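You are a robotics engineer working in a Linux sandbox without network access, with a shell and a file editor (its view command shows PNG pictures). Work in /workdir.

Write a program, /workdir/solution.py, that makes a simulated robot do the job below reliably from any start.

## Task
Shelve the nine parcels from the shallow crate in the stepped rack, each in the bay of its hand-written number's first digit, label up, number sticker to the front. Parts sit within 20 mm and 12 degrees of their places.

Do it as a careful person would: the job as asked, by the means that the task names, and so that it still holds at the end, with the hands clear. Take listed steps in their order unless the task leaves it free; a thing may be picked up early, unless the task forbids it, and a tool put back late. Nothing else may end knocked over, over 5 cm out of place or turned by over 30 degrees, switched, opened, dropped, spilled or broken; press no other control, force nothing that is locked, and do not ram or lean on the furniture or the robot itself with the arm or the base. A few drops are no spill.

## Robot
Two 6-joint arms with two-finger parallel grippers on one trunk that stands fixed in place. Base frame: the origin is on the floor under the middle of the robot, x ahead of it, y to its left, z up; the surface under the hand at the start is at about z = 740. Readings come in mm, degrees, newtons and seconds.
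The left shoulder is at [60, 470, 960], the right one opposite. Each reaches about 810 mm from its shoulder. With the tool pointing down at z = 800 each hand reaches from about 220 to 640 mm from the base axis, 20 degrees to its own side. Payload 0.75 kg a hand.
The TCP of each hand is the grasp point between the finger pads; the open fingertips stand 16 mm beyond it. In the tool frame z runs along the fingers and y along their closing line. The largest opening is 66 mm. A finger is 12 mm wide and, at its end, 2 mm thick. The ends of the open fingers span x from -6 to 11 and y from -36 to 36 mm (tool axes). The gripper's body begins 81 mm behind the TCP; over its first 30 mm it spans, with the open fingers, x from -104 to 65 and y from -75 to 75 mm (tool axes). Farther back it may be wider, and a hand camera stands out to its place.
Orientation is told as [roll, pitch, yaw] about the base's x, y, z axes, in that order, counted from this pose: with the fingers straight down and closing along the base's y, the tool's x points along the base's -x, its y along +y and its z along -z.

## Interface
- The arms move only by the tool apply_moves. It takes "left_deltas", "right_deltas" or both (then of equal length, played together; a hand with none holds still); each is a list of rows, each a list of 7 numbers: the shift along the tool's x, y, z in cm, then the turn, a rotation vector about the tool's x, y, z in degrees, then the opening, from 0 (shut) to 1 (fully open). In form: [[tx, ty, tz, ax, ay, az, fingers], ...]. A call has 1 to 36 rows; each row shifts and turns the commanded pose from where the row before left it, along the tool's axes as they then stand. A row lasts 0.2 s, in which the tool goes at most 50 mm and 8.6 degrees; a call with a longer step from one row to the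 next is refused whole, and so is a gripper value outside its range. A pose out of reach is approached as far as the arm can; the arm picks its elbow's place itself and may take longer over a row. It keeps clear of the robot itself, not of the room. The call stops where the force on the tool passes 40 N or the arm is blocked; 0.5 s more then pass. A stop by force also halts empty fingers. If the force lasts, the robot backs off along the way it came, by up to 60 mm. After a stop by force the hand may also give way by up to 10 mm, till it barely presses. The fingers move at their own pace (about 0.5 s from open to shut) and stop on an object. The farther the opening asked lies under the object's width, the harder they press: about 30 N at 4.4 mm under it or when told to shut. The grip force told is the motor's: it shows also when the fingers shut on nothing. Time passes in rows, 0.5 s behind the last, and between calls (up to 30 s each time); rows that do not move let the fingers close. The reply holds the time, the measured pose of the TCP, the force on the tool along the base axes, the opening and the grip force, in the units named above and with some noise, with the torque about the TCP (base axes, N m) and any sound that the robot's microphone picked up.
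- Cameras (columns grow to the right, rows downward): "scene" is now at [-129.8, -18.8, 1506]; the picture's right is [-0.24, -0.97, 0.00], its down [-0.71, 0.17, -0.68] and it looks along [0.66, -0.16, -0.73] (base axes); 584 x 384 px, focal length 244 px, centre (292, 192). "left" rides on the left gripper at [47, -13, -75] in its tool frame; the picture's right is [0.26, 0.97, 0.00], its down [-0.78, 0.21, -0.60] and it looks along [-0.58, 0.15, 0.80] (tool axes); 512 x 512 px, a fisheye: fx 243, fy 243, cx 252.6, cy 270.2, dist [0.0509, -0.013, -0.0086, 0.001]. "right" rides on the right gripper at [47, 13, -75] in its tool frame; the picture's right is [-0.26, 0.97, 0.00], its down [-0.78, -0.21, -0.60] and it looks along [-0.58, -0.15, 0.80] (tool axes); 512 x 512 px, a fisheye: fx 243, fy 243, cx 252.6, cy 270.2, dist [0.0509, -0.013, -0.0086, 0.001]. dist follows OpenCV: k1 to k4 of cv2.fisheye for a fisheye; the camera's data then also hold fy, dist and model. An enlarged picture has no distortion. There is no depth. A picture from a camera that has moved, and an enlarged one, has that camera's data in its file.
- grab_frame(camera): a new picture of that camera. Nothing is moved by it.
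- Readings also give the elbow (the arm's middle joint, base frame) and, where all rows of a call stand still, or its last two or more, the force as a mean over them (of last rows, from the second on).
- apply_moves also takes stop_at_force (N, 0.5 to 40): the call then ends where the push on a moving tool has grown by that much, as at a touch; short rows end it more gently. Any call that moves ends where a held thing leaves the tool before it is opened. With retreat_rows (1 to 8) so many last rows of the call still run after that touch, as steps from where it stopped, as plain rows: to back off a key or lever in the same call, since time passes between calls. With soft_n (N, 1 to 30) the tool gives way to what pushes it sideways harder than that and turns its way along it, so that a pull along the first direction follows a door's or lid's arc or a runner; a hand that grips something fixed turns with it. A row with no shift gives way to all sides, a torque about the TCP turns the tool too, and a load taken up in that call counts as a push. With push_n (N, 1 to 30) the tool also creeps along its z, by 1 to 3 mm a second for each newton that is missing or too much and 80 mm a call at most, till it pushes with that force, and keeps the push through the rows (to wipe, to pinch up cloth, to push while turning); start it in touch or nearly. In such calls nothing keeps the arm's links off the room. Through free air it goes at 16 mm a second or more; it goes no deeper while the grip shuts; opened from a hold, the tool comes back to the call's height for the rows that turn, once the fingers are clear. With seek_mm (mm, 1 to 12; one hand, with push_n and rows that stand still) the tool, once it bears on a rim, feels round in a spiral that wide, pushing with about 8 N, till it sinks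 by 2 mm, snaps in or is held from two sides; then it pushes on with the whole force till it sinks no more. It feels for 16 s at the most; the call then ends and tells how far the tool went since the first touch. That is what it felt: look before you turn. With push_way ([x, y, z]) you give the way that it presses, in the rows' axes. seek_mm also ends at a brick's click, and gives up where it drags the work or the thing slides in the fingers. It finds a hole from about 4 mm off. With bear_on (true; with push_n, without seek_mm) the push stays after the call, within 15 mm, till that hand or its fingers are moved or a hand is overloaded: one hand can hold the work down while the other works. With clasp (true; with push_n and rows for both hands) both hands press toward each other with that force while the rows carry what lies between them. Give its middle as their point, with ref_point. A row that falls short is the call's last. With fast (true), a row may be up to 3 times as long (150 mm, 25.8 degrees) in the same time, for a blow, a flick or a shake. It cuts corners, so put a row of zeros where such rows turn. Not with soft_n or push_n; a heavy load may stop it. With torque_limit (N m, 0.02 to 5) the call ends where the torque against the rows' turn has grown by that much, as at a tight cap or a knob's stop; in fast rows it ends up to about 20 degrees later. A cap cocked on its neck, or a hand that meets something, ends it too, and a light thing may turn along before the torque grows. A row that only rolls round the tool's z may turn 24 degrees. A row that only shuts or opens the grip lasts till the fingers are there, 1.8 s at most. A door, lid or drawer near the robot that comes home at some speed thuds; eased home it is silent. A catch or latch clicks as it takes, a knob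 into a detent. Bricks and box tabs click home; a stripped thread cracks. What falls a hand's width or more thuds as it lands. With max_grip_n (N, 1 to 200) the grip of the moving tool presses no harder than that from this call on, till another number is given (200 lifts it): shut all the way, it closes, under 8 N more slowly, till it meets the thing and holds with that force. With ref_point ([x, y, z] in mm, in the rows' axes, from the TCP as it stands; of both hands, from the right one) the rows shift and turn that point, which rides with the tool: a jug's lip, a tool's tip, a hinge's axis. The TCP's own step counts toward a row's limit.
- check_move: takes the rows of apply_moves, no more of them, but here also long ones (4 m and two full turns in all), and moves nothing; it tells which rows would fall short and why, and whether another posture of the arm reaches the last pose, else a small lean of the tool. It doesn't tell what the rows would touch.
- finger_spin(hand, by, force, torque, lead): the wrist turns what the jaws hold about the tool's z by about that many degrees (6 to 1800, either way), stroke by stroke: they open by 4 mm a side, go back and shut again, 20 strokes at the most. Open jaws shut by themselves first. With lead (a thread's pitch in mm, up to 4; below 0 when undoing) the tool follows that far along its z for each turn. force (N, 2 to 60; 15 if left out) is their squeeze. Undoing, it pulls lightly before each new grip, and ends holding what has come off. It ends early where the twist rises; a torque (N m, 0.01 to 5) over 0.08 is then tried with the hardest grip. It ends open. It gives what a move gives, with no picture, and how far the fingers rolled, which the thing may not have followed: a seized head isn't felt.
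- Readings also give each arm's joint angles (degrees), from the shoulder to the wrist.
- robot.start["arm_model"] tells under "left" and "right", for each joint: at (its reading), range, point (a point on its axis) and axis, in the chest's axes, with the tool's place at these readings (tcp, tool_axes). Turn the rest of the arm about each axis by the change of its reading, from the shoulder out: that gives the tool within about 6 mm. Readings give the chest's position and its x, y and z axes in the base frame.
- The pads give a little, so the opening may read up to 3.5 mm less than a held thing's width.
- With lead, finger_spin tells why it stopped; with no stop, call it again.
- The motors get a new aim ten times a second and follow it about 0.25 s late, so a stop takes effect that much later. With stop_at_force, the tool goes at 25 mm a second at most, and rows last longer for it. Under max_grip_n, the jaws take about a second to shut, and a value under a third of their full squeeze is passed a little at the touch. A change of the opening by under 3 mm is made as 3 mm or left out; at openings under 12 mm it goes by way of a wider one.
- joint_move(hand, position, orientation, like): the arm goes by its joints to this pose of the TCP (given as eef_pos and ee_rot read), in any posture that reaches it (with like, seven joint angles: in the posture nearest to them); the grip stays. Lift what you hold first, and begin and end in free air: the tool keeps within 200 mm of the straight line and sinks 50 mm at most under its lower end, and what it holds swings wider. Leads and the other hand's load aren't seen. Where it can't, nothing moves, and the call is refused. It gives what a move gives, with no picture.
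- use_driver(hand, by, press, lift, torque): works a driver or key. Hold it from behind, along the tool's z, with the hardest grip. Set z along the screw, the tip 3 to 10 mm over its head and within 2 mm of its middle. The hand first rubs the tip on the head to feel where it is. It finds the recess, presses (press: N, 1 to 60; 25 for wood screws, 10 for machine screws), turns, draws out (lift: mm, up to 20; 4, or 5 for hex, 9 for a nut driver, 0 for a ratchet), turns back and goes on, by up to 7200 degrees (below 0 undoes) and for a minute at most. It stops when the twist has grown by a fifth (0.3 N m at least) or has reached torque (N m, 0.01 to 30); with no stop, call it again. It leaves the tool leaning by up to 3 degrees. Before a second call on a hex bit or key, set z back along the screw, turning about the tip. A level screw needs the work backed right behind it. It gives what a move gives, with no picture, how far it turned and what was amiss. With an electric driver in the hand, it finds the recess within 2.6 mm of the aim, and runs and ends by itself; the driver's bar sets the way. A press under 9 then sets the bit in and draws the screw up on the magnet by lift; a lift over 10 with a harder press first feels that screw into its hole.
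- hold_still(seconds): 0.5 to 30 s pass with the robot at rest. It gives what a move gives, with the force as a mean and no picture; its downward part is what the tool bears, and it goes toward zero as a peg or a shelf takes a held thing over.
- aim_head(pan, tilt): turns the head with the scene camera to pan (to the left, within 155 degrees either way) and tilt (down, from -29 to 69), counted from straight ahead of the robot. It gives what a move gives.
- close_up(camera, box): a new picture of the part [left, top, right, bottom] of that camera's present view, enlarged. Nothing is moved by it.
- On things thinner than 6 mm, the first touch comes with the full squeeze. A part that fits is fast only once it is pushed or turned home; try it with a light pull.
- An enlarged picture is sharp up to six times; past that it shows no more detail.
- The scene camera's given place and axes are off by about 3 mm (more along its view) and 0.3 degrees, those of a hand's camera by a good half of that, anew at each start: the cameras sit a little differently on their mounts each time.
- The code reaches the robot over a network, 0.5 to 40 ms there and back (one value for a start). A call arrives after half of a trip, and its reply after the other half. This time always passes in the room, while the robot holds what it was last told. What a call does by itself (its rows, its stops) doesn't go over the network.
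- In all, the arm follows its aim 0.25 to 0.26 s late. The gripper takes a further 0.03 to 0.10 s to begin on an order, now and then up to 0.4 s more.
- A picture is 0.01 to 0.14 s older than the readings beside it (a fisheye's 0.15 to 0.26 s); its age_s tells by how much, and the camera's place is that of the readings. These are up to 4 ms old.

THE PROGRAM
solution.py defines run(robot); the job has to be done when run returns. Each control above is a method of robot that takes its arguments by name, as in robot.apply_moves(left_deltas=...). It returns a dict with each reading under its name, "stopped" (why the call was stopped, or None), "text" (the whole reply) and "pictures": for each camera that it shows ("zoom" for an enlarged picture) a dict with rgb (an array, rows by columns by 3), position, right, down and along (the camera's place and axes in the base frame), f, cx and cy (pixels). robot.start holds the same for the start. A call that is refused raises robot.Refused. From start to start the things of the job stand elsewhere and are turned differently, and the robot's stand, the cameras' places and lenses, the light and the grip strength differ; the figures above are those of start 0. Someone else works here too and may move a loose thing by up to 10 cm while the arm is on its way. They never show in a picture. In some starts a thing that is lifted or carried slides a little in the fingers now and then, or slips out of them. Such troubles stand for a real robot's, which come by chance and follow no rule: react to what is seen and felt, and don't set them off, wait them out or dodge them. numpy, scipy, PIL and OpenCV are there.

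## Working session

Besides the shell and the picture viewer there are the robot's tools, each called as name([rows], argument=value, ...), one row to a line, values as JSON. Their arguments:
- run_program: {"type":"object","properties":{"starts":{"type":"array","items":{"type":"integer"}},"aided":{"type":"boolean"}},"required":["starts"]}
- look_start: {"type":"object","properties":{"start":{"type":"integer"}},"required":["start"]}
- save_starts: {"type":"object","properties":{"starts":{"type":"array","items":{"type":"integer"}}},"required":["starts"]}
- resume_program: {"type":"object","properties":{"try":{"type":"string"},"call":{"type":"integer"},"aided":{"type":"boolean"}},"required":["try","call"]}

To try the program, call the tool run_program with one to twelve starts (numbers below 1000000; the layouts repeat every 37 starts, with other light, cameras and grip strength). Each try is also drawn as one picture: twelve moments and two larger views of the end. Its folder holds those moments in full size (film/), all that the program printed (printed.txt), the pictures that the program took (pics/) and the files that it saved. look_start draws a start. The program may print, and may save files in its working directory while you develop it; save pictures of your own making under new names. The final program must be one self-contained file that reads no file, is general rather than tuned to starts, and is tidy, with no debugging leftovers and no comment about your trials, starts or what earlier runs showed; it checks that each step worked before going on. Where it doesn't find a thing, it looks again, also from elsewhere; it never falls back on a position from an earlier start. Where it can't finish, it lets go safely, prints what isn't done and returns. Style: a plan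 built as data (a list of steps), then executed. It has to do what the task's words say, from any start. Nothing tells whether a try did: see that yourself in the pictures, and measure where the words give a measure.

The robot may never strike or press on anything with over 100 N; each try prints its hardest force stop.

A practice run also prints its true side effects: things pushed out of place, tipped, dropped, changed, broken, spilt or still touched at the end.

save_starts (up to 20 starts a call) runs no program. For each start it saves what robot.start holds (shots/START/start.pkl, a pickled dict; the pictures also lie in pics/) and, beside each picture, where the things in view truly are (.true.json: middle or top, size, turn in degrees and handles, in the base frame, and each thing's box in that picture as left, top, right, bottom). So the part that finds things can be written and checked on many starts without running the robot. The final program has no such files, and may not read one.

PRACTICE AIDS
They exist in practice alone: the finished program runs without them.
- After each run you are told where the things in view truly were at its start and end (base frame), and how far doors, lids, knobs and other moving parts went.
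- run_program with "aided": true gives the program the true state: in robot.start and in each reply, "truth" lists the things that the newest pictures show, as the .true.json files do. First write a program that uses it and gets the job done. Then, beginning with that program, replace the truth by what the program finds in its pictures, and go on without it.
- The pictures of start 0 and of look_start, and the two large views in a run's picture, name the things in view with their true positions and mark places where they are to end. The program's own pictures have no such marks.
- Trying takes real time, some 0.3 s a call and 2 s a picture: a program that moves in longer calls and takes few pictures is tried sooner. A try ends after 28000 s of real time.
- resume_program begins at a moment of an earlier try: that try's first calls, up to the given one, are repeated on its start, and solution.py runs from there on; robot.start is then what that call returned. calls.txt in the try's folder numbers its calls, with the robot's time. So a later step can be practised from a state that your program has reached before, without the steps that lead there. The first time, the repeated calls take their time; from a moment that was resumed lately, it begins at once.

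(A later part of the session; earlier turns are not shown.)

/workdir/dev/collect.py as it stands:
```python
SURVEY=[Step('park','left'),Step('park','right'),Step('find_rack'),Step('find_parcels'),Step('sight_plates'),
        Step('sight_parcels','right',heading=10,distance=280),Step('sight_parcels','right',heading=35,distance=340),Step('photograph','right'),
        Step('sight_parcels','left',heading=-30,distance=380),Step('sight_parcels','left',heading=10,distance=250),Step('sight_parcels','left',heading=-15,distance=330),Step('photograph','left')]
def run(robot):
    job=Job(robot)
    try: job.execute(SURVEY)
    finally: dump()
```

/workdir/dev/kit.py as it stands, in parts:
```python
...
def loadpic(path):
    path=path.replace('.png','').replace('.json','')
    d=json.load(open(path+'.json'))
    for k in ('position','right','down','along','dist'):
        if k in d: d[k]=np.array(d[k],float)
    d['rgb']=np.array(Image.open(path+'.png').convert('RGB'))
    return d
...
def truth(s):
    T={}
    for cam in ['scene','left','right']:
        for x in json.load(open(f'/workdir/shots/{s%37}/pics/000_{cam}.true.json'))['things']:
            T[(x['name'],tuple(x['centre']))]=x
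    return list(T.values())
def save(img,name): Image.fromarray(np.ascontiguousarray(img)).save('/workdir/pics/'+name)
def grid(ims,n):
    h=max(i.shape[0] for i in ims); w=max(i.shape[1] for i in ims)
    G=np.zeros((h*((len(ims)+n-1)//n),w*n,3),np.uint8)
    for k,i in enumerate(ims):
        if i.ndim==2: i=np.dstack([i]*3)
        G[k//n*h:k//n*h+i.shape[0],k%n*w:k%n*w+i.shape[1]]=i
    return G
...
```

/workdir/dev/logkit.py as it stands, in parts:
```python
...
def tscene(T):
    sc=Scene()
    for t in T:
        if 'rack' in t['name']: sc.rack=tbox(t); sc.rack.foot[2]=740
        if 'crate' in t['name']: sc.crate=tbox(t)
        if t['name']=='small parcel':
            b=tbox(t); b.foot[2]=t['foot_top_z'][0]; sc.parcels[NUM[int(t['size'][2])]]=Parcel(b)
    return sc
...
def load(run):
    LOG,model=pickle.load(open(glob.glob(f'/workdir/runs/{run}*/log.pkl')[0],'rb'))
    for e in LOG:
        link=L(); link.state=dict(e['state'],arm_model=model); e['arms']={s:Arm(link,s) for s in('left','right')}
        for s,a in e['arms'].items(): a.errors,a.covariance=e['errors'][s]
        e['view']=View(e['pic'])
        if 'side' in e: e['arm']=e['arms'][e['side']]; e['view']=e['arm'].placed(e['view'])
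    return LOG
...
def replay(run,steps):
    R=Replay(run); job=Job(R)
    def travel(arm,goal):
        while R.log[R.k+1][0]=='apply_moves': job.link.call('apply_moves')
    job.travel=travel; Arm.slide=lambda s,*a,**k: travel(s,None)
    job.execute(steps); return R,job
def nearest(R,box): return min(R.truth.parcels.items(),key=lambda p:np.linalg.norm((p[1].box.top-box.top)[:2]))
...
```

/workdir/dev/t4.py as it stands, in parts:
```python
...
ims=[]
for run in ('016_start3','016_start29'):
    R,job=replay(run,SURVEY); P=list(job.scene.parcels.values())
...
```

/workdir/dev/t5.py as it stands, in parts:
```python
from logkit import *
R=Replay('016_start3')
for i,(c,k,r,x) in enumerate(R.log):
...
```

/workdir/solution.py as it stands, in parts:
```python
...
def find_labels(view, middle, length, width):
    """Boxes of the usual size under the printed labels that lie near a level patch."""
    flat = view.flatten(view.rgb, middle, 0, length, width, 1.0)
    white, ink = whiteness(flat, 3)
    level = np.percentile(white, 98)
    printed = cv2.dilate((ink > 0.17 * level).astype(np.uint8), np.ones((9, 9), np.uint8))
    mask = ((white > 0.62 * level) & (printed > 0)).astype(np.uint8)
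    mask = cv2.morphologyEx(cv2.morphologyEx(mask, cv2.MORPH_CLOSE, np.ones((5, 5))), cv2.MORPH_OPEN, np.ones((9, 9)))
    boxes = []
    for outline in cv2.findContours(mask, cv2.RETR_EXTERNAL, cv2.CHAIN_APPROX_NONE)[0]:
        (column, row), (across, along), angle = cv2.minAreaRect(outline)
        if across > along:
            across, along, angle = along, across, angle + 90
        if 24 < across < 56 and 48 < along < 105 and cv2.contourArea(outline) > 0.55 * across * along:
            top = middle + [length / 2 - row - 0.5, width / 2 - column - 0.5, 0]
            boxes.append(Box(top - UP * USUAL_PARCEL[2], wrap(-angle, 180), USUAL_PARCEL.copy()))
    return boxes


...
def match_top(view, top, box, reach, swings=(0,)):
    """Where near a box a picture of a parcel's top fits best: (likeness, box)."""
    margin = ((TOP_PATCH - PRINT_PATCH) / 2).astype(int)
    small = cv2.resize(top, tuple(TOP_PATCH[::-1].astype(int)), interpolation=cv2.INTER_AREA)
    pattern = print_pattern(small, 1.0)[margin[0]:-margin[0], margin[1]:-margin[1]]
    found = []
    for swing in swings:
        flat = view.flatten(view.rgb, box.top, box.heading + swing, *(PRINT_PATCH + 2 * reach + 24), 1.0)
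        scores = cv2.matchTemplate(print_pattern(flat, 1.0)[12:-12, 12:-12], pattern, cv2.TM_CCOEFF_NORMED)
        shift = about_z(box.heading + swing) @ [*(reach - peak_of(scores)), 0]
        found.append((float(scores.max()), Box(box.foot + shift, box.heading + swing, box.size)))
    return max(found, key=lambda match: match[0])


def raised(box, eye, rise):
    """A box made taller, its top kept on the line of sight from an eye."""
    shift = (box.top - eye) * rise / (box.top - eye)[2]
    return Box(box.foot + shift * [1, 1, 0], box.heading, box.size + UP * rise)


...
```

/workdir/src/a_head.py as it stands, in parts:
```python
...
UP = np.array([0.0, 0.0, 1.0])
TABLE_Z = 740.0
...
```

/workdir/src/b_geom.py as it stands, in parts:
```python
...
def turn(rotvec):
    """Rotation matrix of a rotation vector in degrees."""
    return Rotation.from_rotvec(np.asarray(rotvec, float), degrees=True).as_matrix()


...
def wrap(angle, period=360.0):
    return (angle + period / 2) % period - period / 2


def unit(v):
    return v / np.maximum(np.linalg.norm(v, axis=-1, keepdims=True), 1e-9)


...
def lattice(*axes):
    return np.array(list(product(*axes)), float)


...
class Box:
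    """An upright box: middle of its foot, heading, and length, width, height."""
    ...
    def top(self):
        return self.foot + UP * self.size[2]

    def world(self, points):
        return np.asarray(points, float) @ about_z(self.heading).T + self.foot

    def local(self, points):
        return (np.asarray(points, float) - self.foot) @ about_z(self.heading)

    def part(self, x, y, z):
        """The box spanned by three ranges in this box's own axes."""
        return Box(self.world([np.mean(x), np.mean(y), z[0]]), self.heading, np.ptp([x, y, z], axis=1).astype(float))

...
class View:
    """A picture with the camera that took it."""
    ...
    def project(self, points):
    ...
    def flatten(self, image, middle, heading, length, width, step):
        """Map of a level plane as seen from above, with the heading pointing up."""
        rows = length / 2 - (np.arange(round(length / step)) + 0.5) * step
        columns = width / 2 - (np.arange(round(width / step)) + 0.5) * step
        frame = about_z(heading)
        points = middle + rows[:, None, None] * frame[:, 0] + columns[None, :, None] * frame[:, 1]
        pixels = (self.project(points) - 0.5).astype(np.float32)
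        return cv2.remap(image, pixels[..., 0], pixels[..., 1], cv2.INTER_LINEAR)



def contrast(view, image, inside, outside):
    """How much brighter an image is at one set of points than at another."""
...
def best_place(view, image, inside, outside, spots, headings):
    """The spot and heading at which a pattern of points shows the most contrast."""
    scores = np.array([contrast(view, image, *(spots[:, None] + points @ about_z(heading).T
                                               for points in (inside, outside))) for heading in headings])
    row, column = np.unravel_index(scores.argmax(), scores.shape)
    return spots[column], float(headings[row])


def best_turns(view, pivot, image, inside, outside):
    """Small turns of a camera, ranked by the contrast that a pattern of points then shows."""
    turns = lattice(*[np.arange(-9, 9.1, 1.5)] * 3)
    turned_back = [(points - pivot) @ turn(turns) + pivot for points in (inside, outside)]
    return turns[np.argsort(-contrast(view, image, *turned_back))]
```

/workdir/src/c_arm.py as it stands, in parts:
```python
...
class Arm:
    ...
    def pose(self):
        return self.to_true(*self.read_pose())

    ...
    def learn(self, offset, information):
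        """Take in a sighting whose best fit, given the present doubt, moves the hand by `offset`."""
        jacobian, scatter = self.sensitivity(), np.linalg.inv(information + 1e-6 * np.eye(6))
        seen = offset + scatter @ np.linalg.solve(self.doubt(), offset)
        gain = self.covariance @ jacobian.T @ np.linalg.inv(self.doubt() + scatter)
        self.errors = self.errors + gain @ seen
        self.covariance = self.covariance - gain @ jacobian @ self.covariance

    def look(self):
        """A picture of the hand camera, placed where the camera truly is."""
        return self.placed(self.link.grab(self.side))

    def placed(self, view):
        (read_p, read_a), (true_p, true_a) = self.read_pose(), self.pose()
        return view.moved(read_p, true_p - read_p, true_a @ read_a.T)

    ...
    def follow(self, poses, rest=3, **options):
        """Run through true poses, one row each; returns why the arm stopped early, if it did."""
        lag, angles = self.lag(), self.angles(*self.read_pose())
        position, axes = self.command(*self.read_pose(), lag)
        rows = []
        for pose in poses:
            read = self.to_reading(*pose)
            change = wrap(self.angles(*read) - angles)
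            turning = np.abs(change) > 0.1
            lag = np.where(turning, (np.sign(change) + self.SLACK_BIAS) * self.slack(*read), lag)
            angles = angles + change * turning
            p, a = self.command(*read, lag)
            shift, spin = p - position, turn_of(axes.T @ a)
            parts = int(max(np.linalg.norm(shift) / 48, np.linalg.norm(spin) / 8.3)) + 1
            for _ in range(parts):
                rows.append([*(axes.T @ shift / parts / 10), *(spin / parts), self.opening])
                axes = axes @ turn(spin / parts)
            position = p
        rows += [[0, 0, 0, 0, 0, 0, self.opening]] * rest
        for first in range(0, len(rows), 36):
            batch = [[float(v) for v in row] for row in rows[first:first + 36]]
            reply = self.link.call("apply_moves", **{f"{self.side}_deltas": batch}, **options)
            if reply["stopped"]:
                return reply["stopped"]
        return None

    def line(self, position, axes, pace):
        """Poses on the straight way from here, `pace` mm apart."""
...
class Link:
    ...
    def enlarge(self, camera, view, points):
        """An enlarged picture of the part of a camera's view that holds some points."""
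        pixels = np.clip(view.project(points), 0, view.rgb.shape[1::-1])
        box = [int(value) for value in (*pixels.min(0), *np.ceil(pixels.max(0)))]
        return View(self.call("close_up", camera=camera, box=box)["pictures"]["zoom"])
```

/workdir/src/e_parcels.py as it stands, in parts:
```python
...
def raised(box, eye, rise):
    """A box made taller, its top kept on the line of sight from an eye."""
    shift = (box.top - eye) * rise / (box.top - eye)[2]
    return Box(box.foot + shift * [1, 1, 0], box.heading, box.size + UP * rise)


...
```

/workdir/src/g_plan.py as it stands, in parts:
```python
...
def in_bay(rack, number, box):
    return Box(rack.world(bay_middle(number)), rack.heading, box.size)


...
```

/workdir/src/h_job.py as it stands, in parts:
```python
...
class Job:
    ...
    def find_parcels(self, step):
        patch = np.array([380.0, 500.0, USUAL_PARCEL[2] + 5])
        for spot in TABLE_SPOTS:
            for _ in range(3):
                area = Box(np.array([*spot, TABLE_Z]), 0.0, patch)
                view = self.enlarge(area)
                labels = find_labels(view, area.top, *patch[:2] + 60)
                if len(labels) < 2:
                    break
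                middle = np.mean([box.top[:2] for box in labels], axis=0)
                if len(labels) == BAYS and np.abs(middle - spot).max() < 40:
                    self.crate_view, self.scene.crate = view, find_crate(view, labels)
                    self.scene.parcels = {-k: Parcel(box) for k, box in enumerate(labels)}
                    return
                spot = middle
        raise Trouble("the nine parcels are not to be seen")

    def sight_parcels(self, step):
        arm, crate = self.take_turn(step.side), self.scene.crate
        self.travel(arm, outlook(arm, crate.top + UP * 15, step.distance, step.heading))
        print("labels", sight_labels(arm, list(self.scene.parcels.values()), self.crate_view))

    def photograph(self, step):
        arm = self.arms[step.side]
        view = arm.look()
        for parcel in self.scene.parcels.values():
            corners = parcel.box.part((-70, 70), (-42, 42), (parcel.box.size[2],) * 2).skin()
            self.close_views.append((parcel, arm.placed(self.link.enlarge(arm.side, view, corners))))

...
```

View /workdir/pics/a.png

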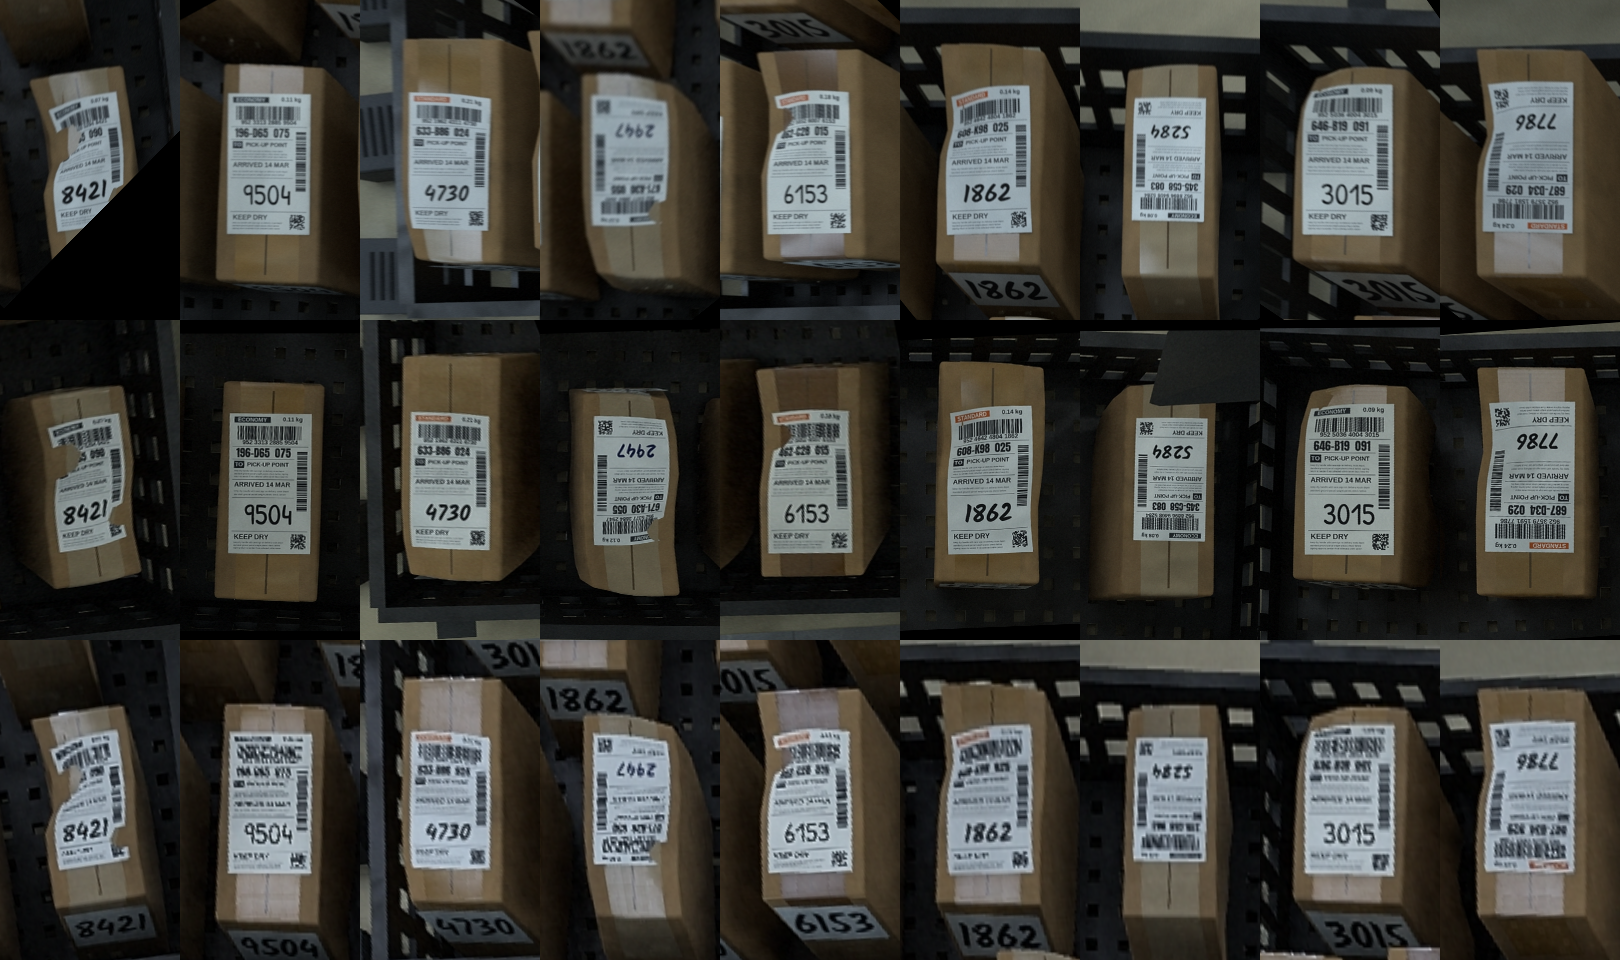

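```bash
cd /workdir && cat > dev/t6.py <<'E'
from logkit import *
ims=[]
for run in ('016_start3','016_start29'):
    R,job=replay(run,SURVEY)
    for p,v in job.close_views[9:]:
        n,t=nearest(R,p.box); b=replace(p.box,heading=p.box.heading+180*(abs(wrap(p.box.heading-t.box.heading))>90))
        ims.append(v.flatten(v.rgb,b.top,b.heading,90,50,0.28))
save(grid(ims,9),'a.png')
print(np.array([[*tscene(truth(s)).crate.foot[:2],tscene(truth(s)).crate.heading,*tscene(truth(s)).rack.foot[:2],tscene(truth(s)).rack.heading] for s in range(37)]).round().T)
E
python dev/t6.py | tail -6
```

```text
 [ 366.  415.  366.  465.  465.  365.  415.  416.  366.  366.  366.  416.  466.  416.  416.  415.  365.  365.  466.  366.  416.  366.  366.  515.  366.  365.  415.  466.  466.  366.  416.  465.
   415.  365.  366.  366.  416.]
 [-425. -375. -375. -225. -425. -275. -275. -325. -375. -325. -325. -375. -375. -375. -425. -325. -275. -275. -225. -375. -325. -375. -375. -225. -375. -375. -325. -325. -225. -225. -275. -225.
  -325. -275. -375. -325. -325.]
 [   0.    0.    0.    0.    0.    0.    0.    0.    0.    0.    0.    0.    0.    0.    0.    0.    0.    0.    0.    0.    0.    0.    0.    0.    0.    0.    0.    0.    0.    0.    0.    0.
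     0.    0.    0.    0.    0.]]
```

View /workdir/pics/a.png

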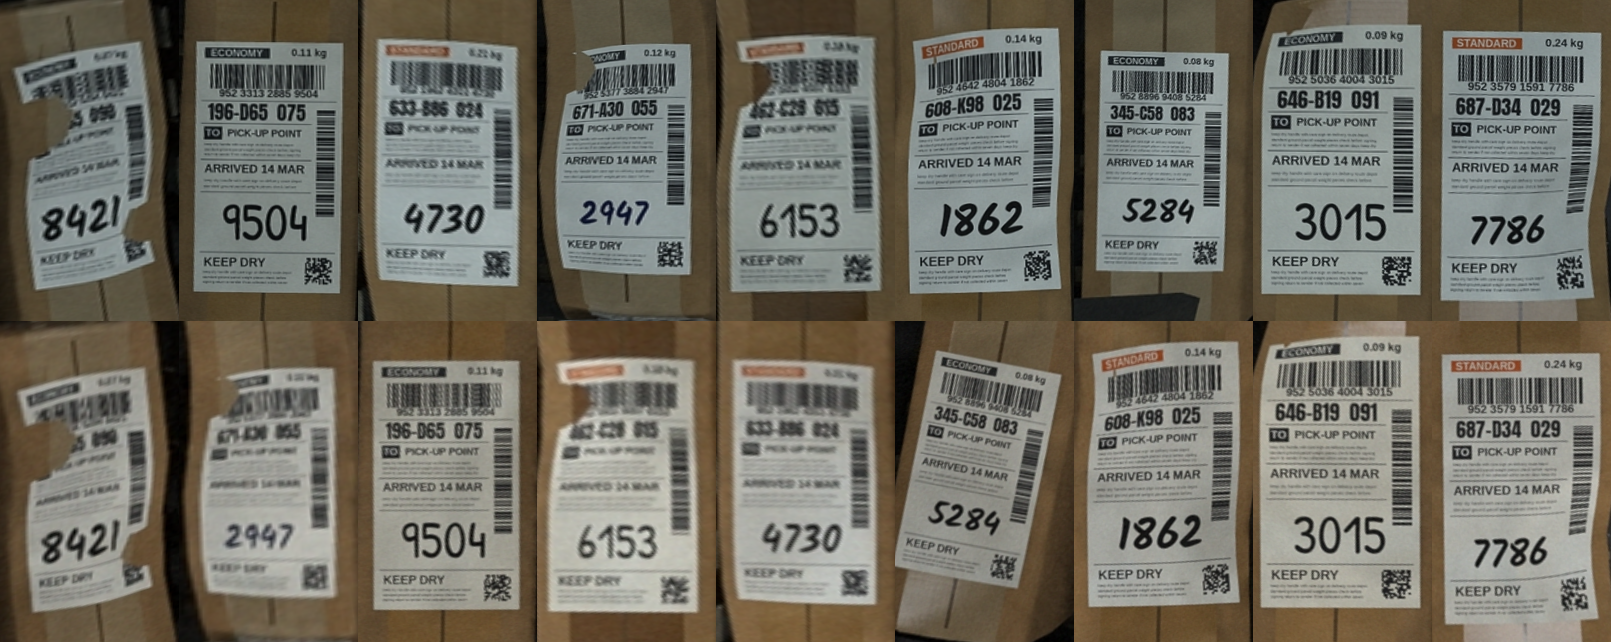

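```bash
cd /workdir && ls start0 start0/pics shots/3 shots/3/pics runs/015_start0 | head -80; python -c "
import json;d=json.load(open('shots/0/pics/000_scene.true.json'));print(d.keys());print(json.dumps(d)[:1500])"
cat > dev/t7.py <<'E'
from logkit import *
for run in ('016_start3','016_start29'):
    R,job=replay(run,SURVEY[:4]); out={}
    for p in job.scene.parcels.values():
        n,t=nearest(R,p.box); b=raised(p.box,job.crate_view.position,t.box.top[2]-p.box.top[2])
        out[n]=[*(b.top-t.box.top)[:2],wrap(b.heading-t.box.heading,180),t.box.heading]
    print(np.array([out[n] for n in sorted(out)]).T)
E
python dev/t7.py
```

```text
runs/015_start0:
calls.txt
film
film.png
log.pkl
pics
printed.txt
solution.py
trace.txt

shots/3:
pics
start.pkl

shots/3/pics:
000_left.json
000_left.png
000_left.true.json
000_right.json
000_right.png
000_right.true.json
000_scene.json
000_scene.png
000_scene.true.json

start0:
pics

start0/pics:
000_left.json
000_left.png
000_right.json
000_right.png
000_scene.json
000_scene.png
dict_keys(['time_s', 'things'])
{"time_s": 0.0, "things": [{"name": "small parcel", "centre": [547.0, -5.0, 776.0], "size": [54.0, 111.0, 61.0], "yaw": -86.0, "tilt": 0, "foot_top_z": [745.0, 806.0], "box": [240, 181, 259, 212]}, {"name": "small parcel", "centre": [410.0, -53.0, 784.0], "size": [49.0, 103.0, 77.0], "yaw": 97.0, "tilt": 0, "foot_top_z": [745.0, 822.0], "box": [256, 202, 278, 236]}, {"name": "small parcel", "centre": [528.0, 182.0, 774.0], "size": [55.0, 99.0, 57.0], "yaw": -84.0, "tilt": 0, "foot_top_z": [745.0, 802.0], "box": [192, 193, 211, 222]}, {"name": "small parcel", "centre": [385.0, 187.0, 780.0], "size": [51.0, 113.0, 69.0], "yaw": -86.0, "tilt": 0, "foot_top_z": [745.0, 814.0], "box": [188, 219, 209, 257]}, {"name": "small parcel",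 "centre": [557.0, -99.0, 778.0], "size": [47.0, 107.0, 65.0], "yaw": 97.0, "tilt": 0, "foot_top_z": [745.0, 810.0], "box": [263, 175, 282, 206]}, {"name": "small parcel", "centre": [393.0, 107.0, 786.0], "size": [53.0, 105.0, 81.0], "yaw": -84.0, "tilt": 0, "foot_top_z": [745.0, 826.0], "box": [210, 211, 233, 249]}, {"name": "small parcel", "centre": [538.0, 88.0, 782.0], "size": [55.0, 114.0, 73.0], "yaw": 94.0, "tilt": 0, "foot_top_z": [745.0, 818.0], "box": [215, 185, 236, 218]}, {"name": "small parcel", "centre": [418.0, -133.0, 775.0], "size": [49.0, 97.0, 59.0], "yaw": -83.0, "tilt": 0, "foot_top_z": [745.0, 804.0], "box": [278, 200, 298, 230]}, {"name": "small parcel", "centre": [401.0, 27.0, 773.0], "size": [52.0, 109.0, 55.0], "yaw": -84.0, "ti
[[ -3.87   6.62   2.    -5.33   3.92  -3.94   0.42   1.48   6.2 ]
 [  0.87   2.32   1.38   2.65   0.57   2.11   1.05  -0.16   1.47]
 [  1.8   -0.64   2.     0.31   1.    -1.58   0.19  -7.53   2.  ]
 [ -4.   179.    -2.    -4.   179.    -2.   176.    -1.    -2.  ]]
[[ -6.19   6.01  -1.9   -5.81   6.99  -4.    -0.43   2.5    5.3 ]
 [ -0.16  -2.09  -1.32  -0.63  -0.38  -1.82  -1.79  -3.64  -2.62]
 [  1.99  -1.09   1.82  -0.04  11.    -0.8   -0.93  -6.1    1.22]
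 [-14.   169.   -12.   -14.   169.   -12.   166.   -11.   -12.  ]]
```

View /workdir/start0/pics/000_scene.png

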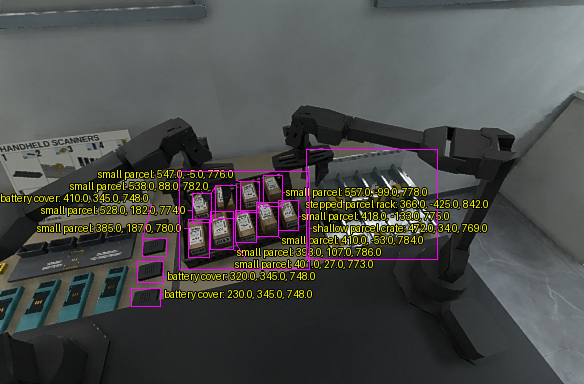

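```bash
cd /workdir && cat > dev/t8.py <<'E'
from logkit import *
from kit import loadpic
p=loadpic('/workdir/start0/pics/000_scene'); v=View(p); sc=tscene(truth(0))
S=8; x0,y0,x1,y1=300,150,450,270
img=cv2.resize(p['rgb'][y0:y1,x0:x1],None,fx=S,fy=S,interpolation=cv2.INTER_NEAREST)
for n,P in sc.parcels.items():
    b=in_bay(sc.rack,n,P.box); c=(v.project(b.foot+UP*b.size[2]/2)-[x0,y0])*S
    cv2.circle(img,tuple(int(a) for a in c),5,(255,0,0),-1)
save(img,'a.png')
E
python dev/t8.py
```

```text
(no output)
```

View /workdir/pics/a.png

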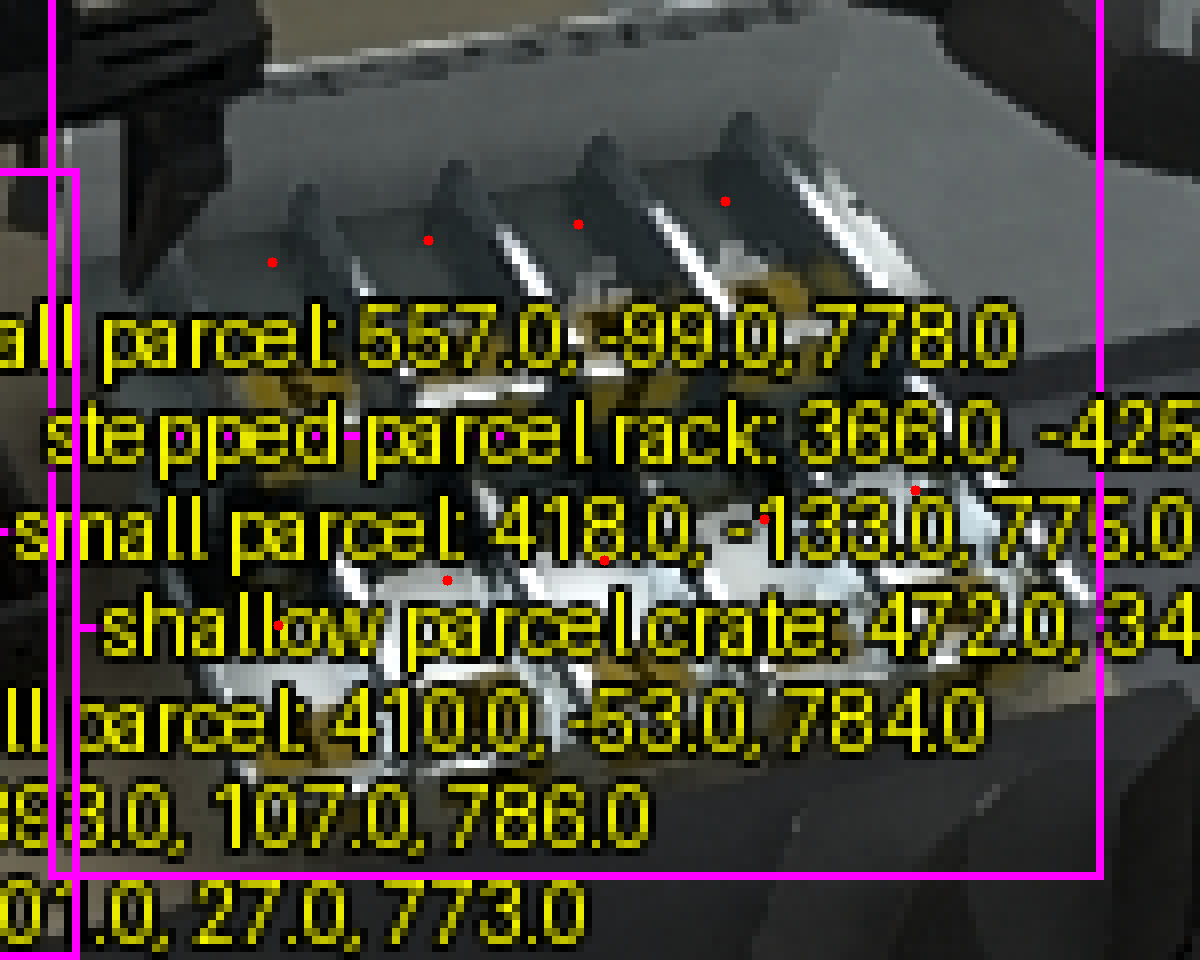

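```bash
cd /workdir && python - <<'E'
import re
s=open('src/b_geom.py').read()
s=s.replace('''    def part(self, x, y, z):''','''    def moved(self, ahead, left, swing):
        return Box(self.world([ahead, left, 0]), wrap(self.heading + swing), self.size)

    def part(self, x, y, z):''')
s=s.replace("cv2.INTER_LINEAR)\n\n\n\ndef","cv2.INTER_LINEAR)\n\n\ndef")
open('src/b_geom.py','w').write(s)
s=open('src/c_arm.py').read()
s=s.replace("        return reply\n\n\n    def grab","        return reply\n\n    def grab")
open('src/c_arm.py','w').write(s)
E
cat > src/e_parcels.py <<'E'


# ---------------------------------------------------------------- the crate and the parcels

CRATE_SIZE = np.array([308.0, 428.0, 58.0])
CRATE_FLOOR = TABLE_Z + 5
CRATE_WALL = 10.0
USUAL_PARCEL = np.array([108.0, 52.0, 68.0])
TOP_PATCH = np.array([160.0, 90.0])
PRINT_PATCH = np.array([84.0, 44.0])
GOOD_LIKENESS = 0.55


@dataclass
class Parcel:
    """The box heads away from the number sticker; a sighting is a view with the box as it stood in it."""
    box: Box
    sightings: list
    height_doubt: float = 15.0
    shelved: bool = False

    def reframe(self, ahead, left, swing):
        """Take another middle and heading on the same parcel."""
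        self.box = self.box.moved(ahead, left, swing)
        self.sightings = [(view, box.moved(ahead, left, swing)) for view, box in self.sightings]

    def note(self, view):
        """Keep a view as a sighting if it shows the parcel where it is thought to be."""
        likeness, box = match_top(view, top_picture(*self.sightings[0]), self.box, 8, (-2, 0, 2))
        if likeness > GOOD_LIKENESS:
            self.sightings.append((view, box))

    def match(self, view, box, reach, swings=(0,)):
        """Where near a box a view shows this parcel: (likeness, box)."""
        def bearing(eye, place):
            return unit(place.local(eye.position) - UP * place.size[2])

        nearest = max(self.sightings, key=lambda sighting: bearing(*sighting) @ bearing(view, box))
        return match_top(view, top_picture(*nearest), box, reach, swings)


def find_crate(view, middle, reach, headings):
    """The place near a middle at which the crate's dark rim stands out best from the table."""
    spots = [*middle[:2], TABLE_Z] + lattice(*[np.arange(-reach, reach + 1, 3)] * 2, [0])
    grey = cv2.GaussianBlur(view.rgb.max(-1).astype(np.float32), (0, 0), 1.0)
    dark = -np.clip(grey / np.median(grey), 0.5, 0.95)
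    half, height = CRATE_SIZE[:2] / 2, CRATE_SIZE[2]
    run = np.linspace(-0.9, 0.9, 7)
    sides = np.vstack([lattice([1], run), lattice(run, [-1, 1]), lattice([-1], run)])
    normals = np.where(np.abs(sides) == 1, sides, 0)
    rim = np.c_[sides * half - normals * 4, np.full(len(sides), height)]
    hidden_foot = (normals * (middle[:2] + sides * half - view.position[:2])).sum(1) > 0
    beyond = np.c_[sides * half + normals * 7, height * hidden_foot]
    return Box(*best_place(view, dark, rim, beyond, spots, headings), CRATE_SIZE)


def without_print(grey, radius):
    disc = cv2.getStructuringElement(cv2.MORPH_ELLIPSE, (2 * radius + 1,) * 2)
    return cv2.morphologyEx(grey, cv2.MORPH_CLOSE, disc).astype(np.float32)


def whiteness(picture, radius):
    """How white a picture is with the print on it filled in, and that print."""
    blue = cv2.GaussianBlur(picture.min(-1), (0, 0), 0.7)
    filled = without_print(blue, radius)
    return filled, filled - blue


def find_labels(view, middle, length, width):
    """Boxes of the usual size under the printed labels that lie near a level patch."""
    flat = view.flatten(view.rgb, middle, 0, length, width, 1.0)
    white, ink = whiteness(flat, 3)
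    level = np.percentile(white, 98)
    printed = cv2.dilate((ink > 0.17 * level).astype(np.uint8), np.ones((9, 9), np.uint8))
    mask = ((white > 0.62 * level) & (printed > 0)).astype(np.uint8)
    mask = cv2.morphologyEx(cv2.morphologyEx(mask, cv2.MORPH_CLOSE, np.ones((5, 5))), cv2.MORPH_OPEN, np.ones((9, 9)))
    boxes = []
    for outline in cv2.findContours(mask, cv2.RETR_EXTERNAL, cv2.CHAIN_APPROX_NONE)[0]:
        (column, row), (across, along), angle = cv2.minAreaRect(outline)
        if across > along:
            across, along, angle = along, across, angle + 90
        if 24 < across < 56 and 48 < along < 105 and cv2.contourArea(outline) > 0.55 * across * along:
            top = middle + [length / 2 - row - 0.5, width / 2 - column - 0.5, 0]
            boxes.append(Box(top - UP * USUAL_PARCEL[2], wrap(-angle, 180), USUAL_PARCEL.copy()))
    return boxes


def top_picture(view, box, step=0.5):
    return view.flatten(view.rgb, box.top, box.heading, *TOP_PATCH, step)


def shrink(picture):
    return cv2.resize(picture, None, fx=0.5, fy=0.5, interpolation=cv2.INTER_AREA)


def print_pattern(picture):
    """The print in a picture of 1 mm to the pixel, without the light and shade across it."""
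    grey = picture.astype(np.float32).mean(-1)
    return cv2.GaussianBlur(grey, (0, 0), 0.9) - cv2.GaussianBlur(grey, (0, 0), 7)


def peak_of(scores):
    """Place of the highest score, to a fraction of an entry."""
    place = np.array(np.unravel_index(scores.argmax(), scores.shape))
    padded, fine = np.pad(scores, 1, mode="edge"), []
    for axis in np.eye(scores.ndim, dtype=int):
        before, here, after = (padded[tuple(place + 1 + k * axis)] for k in (-1, 0, 1))
        fine.append((before - after) / min(2 * (before + after - 2 * here), -1e-9))
    return place + fine


def match_top(view, top, box, reach, swings=(0,)):
    """Where near a box a picture of a parcel's top fits best: (likeness, box)."""
    margin = ((TOP_PATCH - PRINT_PATCH) / 2).astype(int)
    pattern = print_pattern(shrink(top))[margin[0]:-margin[0], margin[1]:-margin[1]]
    found = []
    for swing in swings:
        flat = shrink(view.flatten(view.rgb, box.top, box.heading + swing, *(PRINT_PATCH + 2 * reach + 24), 0.5))
        scores = cv2.matchTemplate(print_pattern(flat)[12:-12, 12:-12], pattern, cv2.TM_CCOEFF_NORMED)
        found.append((float(scores.max()), box.moved(0, 0, swing).moved(*(reach - peak_of(scores)), 0)))
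    return max(found, key=lambda match: match[0])


def raised(box, eye, rise):
    """A box made taller, its top kept on the line of sight from an eye."""
    shift = (box.top - eye) * rise / (box.top - eye)[2]
    return Box(box.foot + shift * [1, 1, 0], box.heading, box.size + UP * rise)


def sight_labels(arm, parcels):
    """From a hand's picture of labels first seen from the head, learn the arm's errors and the parcels' heights.

    Returns the number of labels that agree.
    """
    view, pivot, doubt = arm.look(), arm.pose()[0], arm.doubt()
    x = np.zeros(6 + len(parcels))
    whiten = np.linalg.cholesky(np.linalg.inv(block_diag(doubt, *[p.height_doubt ** 2 for p in parcels]))).T
    if np.trace(doubt[3:, 3:]) > 1.5 ** 2:
        white = cv2.GaussianBlur(whiteness(view.rgb, 2)[0], (0, 0), 2.5)
        probes = lattice((-22, 0, 22), (-10, 10), [0]), lattice((-30, 0, 30), (-38, 38), [0])
        x[3:6] = best_turns(view, pivot, white, *(np.vstack([p.box.world(points + UP * p.box.size[2]) for p in parcels])
                                                  for points in probes))[0]
    heads = [parcel.sightings[0][0] for parcel in parcels]

    def setting(x):
        boxes = [raised(parcel.box, head.position, rise) for parcel, head, rise in zip(parcels, heads, x[6:])]
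        return view.moved(pivot, x[:3], turn(x[3:6])), boxes

    def misses(x):
        moved, boxes = setting(x)
        return ((moved.project([box.top for box in boxes]) - pixels) * trust[:, None]).ravel()

    for reach in (32, 14, 8):
        moved, boxes = setting(x)
        matches = [match_top(moved, top_picture(head, box), box, reach) for head, box in zip(heads, boxes)]
        pixels = moved.project([box.top for _, box in matches])
        trust = np.array([0.8 * (likeness > 0.5) for likeness, _ in matches])
        fit = least_squares(lambda x: np.r_[misses(x), whiten @ x], x, loss="soft_l1", x_scale="jac")
        x = fit.x
    agreeing = (np.abs(misses(x)).reshape(-1, 2).max(1) < 2.5) & (trust > 0)
    if agreeing.sum() >= 4:
        spread = np.linalg.inv(fit.jac.T @ fit.jac)
        arm.learn(x[:6], np.linalg.inv(spread[:6, :6]) - np.linalg.inv(doubt))
        moved, boxes = setting(x)
        for parcel, head, box, variance in zip(parcels, heads, boxes, np.diag(spread)[6:]):
            parcel.box, parcel.height_doubt = box, max(np.sqrt(variance), 1.5)
            parcel.sightings[0] = head, box
            parcel.note(moved)
    return int(agreeing.sum())


def square_up(parcel):
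    """Fit the parcel's box to the edges of its top, which alone keep their place from sighting to sighting."""
    shades = []
    for sighting in parcel.sightings:
        red = without_print(shrink(top_picture(*sighting))[..., 0], 2)
        cardboard = np.percentile(red[38:-38, 23:-23], 15)
        shades.append(np.log(np.clip(red, 0.2 * cardboard + 1, 1.3 * cardboard + 2)))
    middle, fits = (TOP_PATCH - 1) / 2, []
    for swing in range(-14, 15):
        rotation = cv2.getRotationMatrix2D(tuple(middle[::-1]), -swing, 1.0)
        turned = np.array([cv2.warpAffine(shade, rotation, shade.shape[::-1]) for shade in shades])
        score, edges = 0.0, []
        for axis, span, (nearest, farthest), weight in ((1, 17, (42, 66), 1.0), (2, 45, (20, 31), 2.0)):
            slope = np.gradient(turned, axis=axis).swapaxes(axis, 2)
            across = np.abs(np.arange(slope.shape[1]) - middle[2 - axis]) < span
            offsets = middle[axis - 1] - np.arange(slope.shape[2])
            for sign in (1, -1):
                profile = np.clip(sign * slope[:, across], 0, 0.12).mean((0, 1))
                profile *= (nearest < sign * offsets) & (sign * offsets < farthest)
                score += weight * profile.max()
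                edges.append(middle[axis - 1] - peak_of(profile)[0])
        fits.append((score, swing, edges))
    _, swing, (back, front, left, right) = max(fits)
    parcel.reframe(0, 0, swing)
    parcel.reframe((back + front) / 2, (left + right) / 2, 0)
    parcel.box = replace(parcel.box, size=np.array([back - front, left - right, parcel.box.size[2]]))
E
cat > src/e_reading.py <<'E'


# ---------------------------------------------------------------- reading the labels

# Pen strokes of the digits, as points "xy" on a grid of 10 by 10.
DIGIT_STROKES = (
    (0, "40 11 03 06 18 49 78 96 93 81 40"),
    (1, "50 59"), (1, "23 70 79"),
    (2, "02 21 50 81 83 55 27 09 99"),
    (3, "11 40 71 82 63 34 75 96 88 49 08"), (3, "10 90 44 85 97 78 49 08"),
    (4, "30 05 06 96|72 79"), (4, "70 06 96|70 79"),
    (5, "90 20 14 53 84 96 88 49 08"),
    (6, "70 41 13 06 18 49 88 96 75 44 15"), (6, "81 50 21 04 07 29 69 97 95 64 34 06"),
    (7, "00 90 55 39"), (7, "00 90 39|25 85"),
    (8, "50 11 13 44 86 88 49 08 06 44 83 81 50"),
    (9, "92 70 30 02 14 45 84 92 96 78 49 18"), (9, "91 50 11 03 25 64 92|91 79"))
READING_STEP = 0.25


def glyph_features(ink):
    """Where in a glyph, cut out tightly, the edges run which way."""
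    height, width = ink.shape
    spare = max(height // 2 - width, 0) // 2
    small = cv2.resize(np.pad(ink, ((0, 0), (spare, spare))), (22, 30), interpolation=cv2.INTER_AREA)
    down, across = np.gradient(cv2.GaussianBlur(np.pad(small, 5).astype(np.float32), (0, 0), 1.0))
    direction, strength = np.degrees(np.arctan2(down, across)), np.hypot(down, across)
    maps = [cv2.GaussianBlur(strength * np.maximum(1 - np.abs(wrap(direction - way)) / 45, 0), (0, 0), 2.5)[2::4, 2::4]
            for way in range(0, 360, 45)]
    return unit(np.sqrt(np.ravel(maps)))


def digit_patterns():
    """Features of every digit, drawn with several slants and pens."""
    digits, features = [], []
    for (digit, strokes), slant, pen in product(DIGIT_STROKES, (0, 0.12, 0.25), (9, 16)):
        sheet = np.zeros((140, 140), np.uint8)
        for stroke in strokes.split("|"):
            x, y = np.array([[int(point[0]), int(point[1])] for point in stroke.split()]).T
            cv2.polylines(sheet, [np.int32(np.c_[40 + 5.5 * x - 10 * slant * y, 20 + 10 * y])], False, 1, pen)
        left, top, width, height = cv2.boundingRect(sheet)
        digits.append(digit)
        features.append(glyph_features(sheet[top:top + height, left:left + width].astype(np.float32)))
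    return np.array(digits), np.array(features)


PATTERN_DIGITS, PATTERN_FEATURES = digit_patterns()


def label_ink(view, box):
    """How dark the print is, from 0 to 1, on the white of a label."""
    picture = view.flatten(view.rgb, box.top, box.heading, 88, 52, READING_STEP)
    grey = cv2.GaussianBlur(picture[..., :2].mean(-1, dtype=np.float32), (0, 0), 0.8)
    ink = 1 - grey / (without_print(grey, 12) + 1)
    white = whiteness(picture, 12)[0]
    ink *= white > 0.55 * np.percentile(white, 85)
    return np.clip(ink / (np.percentile(ink, 98) + 1e-3), 0, 1)


def upside_down(parcel):
    """The bar codes make the head of a label darker than its foot, at which end the sticker is."""
    rows = np.mean([label_ink(*sighting).mean(1) for sighting in parcel.sightings], axis=0)
    return rows @ np.linspace(-1, 1, len(rows)) > 0


def first_digit(view, box):
    """Likeness of the hand-written number's first glyph to the digits 0 to 9; zeros where none is found."""
    ink = label_ink(view, box)
    ink = ink[len(ink) // 2 - 16:]
    best = np.zeros(10)
    for level in (0.4, 0.55, 0.7):
        _, parts, stats, _ = cv2.connectedComponentsWithStats((ink > level).astype(np.uint8))
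        left, top, width, height = stats[:, :4].T * READING_STEP
        tall = np.flatnonzero((6 < height) & (height < 15) & (top > 0) & (top < 27) & (left > 3))
        if len(tall) < 2:
            continue
        first = tall[left[tall].argmin()]
        if width[first] < height[first] and left[first] < 20:
            x, y, w, h = stats[first, :4]
            glyph = (ink * cv2.dilate((parts == first).astype(np.uint8), np.ones((3, 3))))[y:y + h, x:x + w]
            likeness = PATTERN_FEATURES @ glyph_features(glyph)
            scores = np.array([likeness[PATTERN_DIGITS == digit].max() for digit in range(10)])
            best = max(best, scores, key=np.max)
    return best


def assign_numbers(parcels):
    """The first digits of the parcels, all different, and by how much the next best assignment falls behind."""
    votes = np.zeros((len(parcels), 9))
    for row, parcel in zip(votes, parcels):
        for sighting in parcel.sightings:
            scores = first_digit(*sighting)[1:]
            row += np.exp((scores - scores.max()) / 0.02) * np.clip((scores.max() - 0.82) / 0.1, 0, 1)
    rows, columns = linear_sum_assignment(votes, maximize=True)
    rivals = []
    for row, column in zip(rows, columns):
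        barred = votes.copy()
        barred[row, column] = -1e3
        rivals.append(barred[linear_sum_assignment(barred, maximize=True)].sum())
    return [int(column) + 1 for column in columns], votes[rows, columns].sum() - max(rivals)
E
python - <<'E'
s=open('/workdir/src/h_job.py').read()
s=s.replace("self.crate_view, self.scene.crate = view, find_crate(view, labels)","self.scene.crate = find_crate(view, middle, 45, np.median([box.heading for box in labels]) + np.arange(-8, 9))")
s=s.replace("Parcel(box) for k","Parcel(box, [(view, box)]) for k").replace("list(self.scene.parcels.values()), self.crate_view)","list(self.scene.parcels.values()))")
s=s.replace("self.close_views.append((parcel, arm.placed(self.link.enlarge(arm.side, view, corners))))","parcel.note(arm.placed(self.link.enlarge(arm.side, view, corners)))")
open('/workdir/src/h_job.py','w').write(s)
s=open('/workdir/dev/logkit.py').read()
s=s.replace("Parcel(b)","Parcel(b,[])")
open('/workdir/dev/logkit.py','w').write(s)
E
cat > dev/t9.py <<'E'
from logkit import *
ims=[]
for run in ('016_start3','016_start29'):
    R,job=replay(run,SURVEY); P=list(job.scene.parcels.values()); out={}
    t0=time.time()
    for p in P:
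        square_up(p)
        if upside_down(p): p.reframe(0,0,180)
        n,t=nearest(R,p.box); b=raised(p.box,p.sightings[0][0].position,t.box.top[2]-p.box.top[2])
        out[n]=[*(b.top-t.box.top)[:2],wrap(b.heading-t.box.heading),*(p.box.size-t.box.size),len(p.sightings)]
        S=[first_digit(*s) for s in p.sightings]; rows = np.mean([label_ink(*sighting).mean(1) for sighting in p.sightings], axis=0)
        print(n,[(int(s.argmax()),round(float(s.max()),2),round(float(s.max()-np.sort(s)[-2]),2)) for s in S],round(rows@np.linspace(-1,1,len(rows))/rows.sum(),3))
        im=top_picture(*p.sightings[-1]); l,w=p.box.size[:2]; cv2.rectangle(im,(int(90-w),int(160-l)),(int(90+w),int(160+l)),(0,255,0)); ims.append(im)
    print(np.array([out[n] for n in sorted(out)]).T,assign_numbers(P),[nearest(R,p.box)[0] for p in P],time.time()-t0)
save(grid(ims,9),'a.png')
E
python dev/t9.py | grep -v plates
```

```text
labels 8
labels 9
labels 9
labels 8
labels 9
8 [(8, 0.94, 0.06), (8, 0.83, 0.04), (8, 0.94, 0.04), (8, 0.83, 0.01), (8, 0.84, 0.02), (8, 0.94, 0.04)] -0.11
9 [(9, 0.93, 0.13), (0, 0.0, 0.0), (0, 0.0, 0.0), (9, 0.92, 0.13), (0, 0.0, 0.0), (9, 0.93, 0.14), (0, 0.0, 0.0), (9, 0.93, 0.14)] -0.158
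4 [(8, 0.85, 0.03), (0, 0.0, 0.0), (0, 0.0, 0.0), (1, 0.85, 0.09), (0, 0.0, 0.0), (0, 0.0, 0.0), (0, 0.0, 0.0), (1, 0.92, 0.19)] -0.096
2 [(6, 0.8, 0.01), (0, 0.0, 0.0), (0, 0.0, 0.0), (0, 0.0, 0.0), (8, 0.84, 0.03), (8, 0.85, 0.03), (4, 0.78, 0.03), (1, 0.86, 0.12)] -0.095
6 [(8, 0.88, 0.06), (0, 0.0, 0.0), (0, 0.0, 0.0), (8, 0.82, 0.01), (8, 0.78, 0.05), (8, 0.86, 0.05), (0, 0.0, 0.0), (8, 0.88, 0.05)] -0.131
1 [(8, 0.85, 0.05), (0, 0.0, 0.0), (0, 0.0, 0.0), (1, 0.96, 0.3), (0, 0.0, 0.0), (8, 0.83, 0.03), (8, 0.8, 0.04), (1, 0.96, 0.29)] -0.107
5 [(4, 0.77, 0.02), (0, 0.0, 0.0), (0, 0.0, 0.0), (8, 0.81, 0.02), (0, 0.0, 0.0), (0, 0.0, 0.0), (0, 0.0, 0.0), (8, 0.79, 0.03)] -0.05
3 [(3, 0.95, 0.07), (0, 0.0, 0.0), (0, 0.0, 0.0), (3, 0.97, 0.09), (3, 0.82, 0.04), (0, 0.89, 0.05), (3, 0.74, 0.03), (3, 0.97, 0.08)] -0.071
7 [(7, 0.92, 0.14), (0, 0.0, 0.0), (0, 0.0, 0.0), (7, 0.96, 0.18), (8, 0.84, 0.04), (0, 0.0, 0.0), (7, 0.87, 0.09), (7, 0.97, 0.17)] -0.011
[[  -0.27   -0.77   -0.07    0.67   -1.6    -0.03   -0.5    -0.89    0.28]
 [  -0.      2.28    0.61    0.93    0.76    0.67    2.64    0.9     1.06]
 [ 178.8  -179.64   -1.   -178.69 -180.    179.42   -0.81   -2.53    0.  ]
 [  -1.23   -2.49   -1.03   -1.06   -0.94   -1.06   -0.07   -0.39   -0.63]
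 [  -2.33   -2.16   -0.75   -1.51   -1.14   -3.14   -6.94   -3.97   -1.14]
 [   3.31    2.55    3.26    2.72    3.86    2.87    3.18    1.33    3.49]
 [   8.      8.      8.      8.      8.      8.      8.      6.      8.  ]] ([8, 9, 4, 6, 5, 1, 2, 3, 7], np.float64(0.0014729841821434775)) [8, 9, 4, 2, 6, 1, 5, 3, 7] 4.956775903701782
labels 8
labels 8
labels 9
labels 8
labels 9
8 [(8, 0.94, 0.05), (8, 0.81, 0.01), (8, 0.85, 0.04), (8, 0.94, 0.03)] -0.082
2 [(6, 0.76, 0.01), (0, 0.0, 0.0), (0, 0.0, 0.0), (0, 0.0, 0.0), (8, 0.75, 0.01), (0, 0.0, 0.0), (0, 0.0, 0.0), (0, 0.82, 0.01)] -0.123
9 [(9, 0.92, 0.12), (0, 0.0, 0.0), (0, 0.0, 0.0), (9, 0.93, 0.14), (9, 0.87, 0.07), (9, 0.86, 0.09), (0, 0.0, 0.0), (9, 0.93, 0.14)] -0.157
6 [(8, 0.87, 0.03), (0, 0.0, 0.0), (0, 0.0, 0.0), (8, 0.81, 0.04), (0, 0.0, 0.0), (0, 0.0, 0.0), (0, 0.0, 0.0), (8, 0.81, 0.01)] -0.107
4 [(0, 0.0, 0.0), (0, 0.0, 0.0), (0, 0.0, 0.0), (1, 0.96, 0.27), (0, 0.0, 0.0), (0, 0.0, 0.0), (0, 0.0, 0.0), (8, 0.8, 0.04)] -0.12
5 [(0, 0.0, 0.0), (0, 0.0, 0.0), (0, 0.0, 0.0), (8, 0.78, 0.02), (0, 0.0, 0.0), (0, 0.0, 0.0), (0, 0.0, 0.0), (8, 0.85, 0.03)] -0.055
1 [(8, 0.79, 0.01), (0, 0.0, 0.0), (0, 0.0, 0.0), (1, 0.96, 0.32), (0, 0.0, 0.0), (0, 0.0, 0.0), (0, 0.0, 0.0), (1, 0.96, 0.31)] -0.097
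3 [(3, 0.95, 0.09), (0, 0.0, 0.0), (0, 0.0, 0.0), (3, 0.97, 0.08), (1, 0.68, 0.01), (0, 0.0, 0.0), (3, 0.7, 0.03), (3, 0.97, 0.09)] -0.076
7 [(7, 0.87, 0.12), (0, 0.0, 0.0), (0, 0.0, 0.0), (7, 0.95, 0.16), (0, 0.0, 0.0), (7, 0.85, 0.07), (7, 0.83, 0.03), (7, 0.96, 0.17)] -0.014
[[  -1.29   -0.57   -1.75   -0.09   -2.14   -0.98   -1.01   -0.52    0.15]
 [  -2.15   -0.76   -2.5    -3.38   -0.94   -3.14    0.1    -2.31   -2.13]
 [ 178.99  179.91   -1.18 -179.04 -180.    179.2    -0.93   -2.1     0.22]
 [  -1.84   -3.67   -0.63   -1.1    -0.22   -1.44   -0.09   -0.84   -0.79]
 [  -2.36   -1.95   -0.96   -1.8    -0.67   -3.25   -7.11   -4.48   -1.15]
 [   4.37    3.6     2.9     3.48    5.24    3.88    3.87    2.02    4.46]
 [   8.      8.      8.      8.      8.      8.      8.      4.      8.  ]] ([8, 2, 9, 6, 4, 5, 1, 3, 7], np.float64(1.2045665265247862e-07)) [8, 2, 9, 6, 4, 5, 1, 3, 7] 4.887544393539429
```

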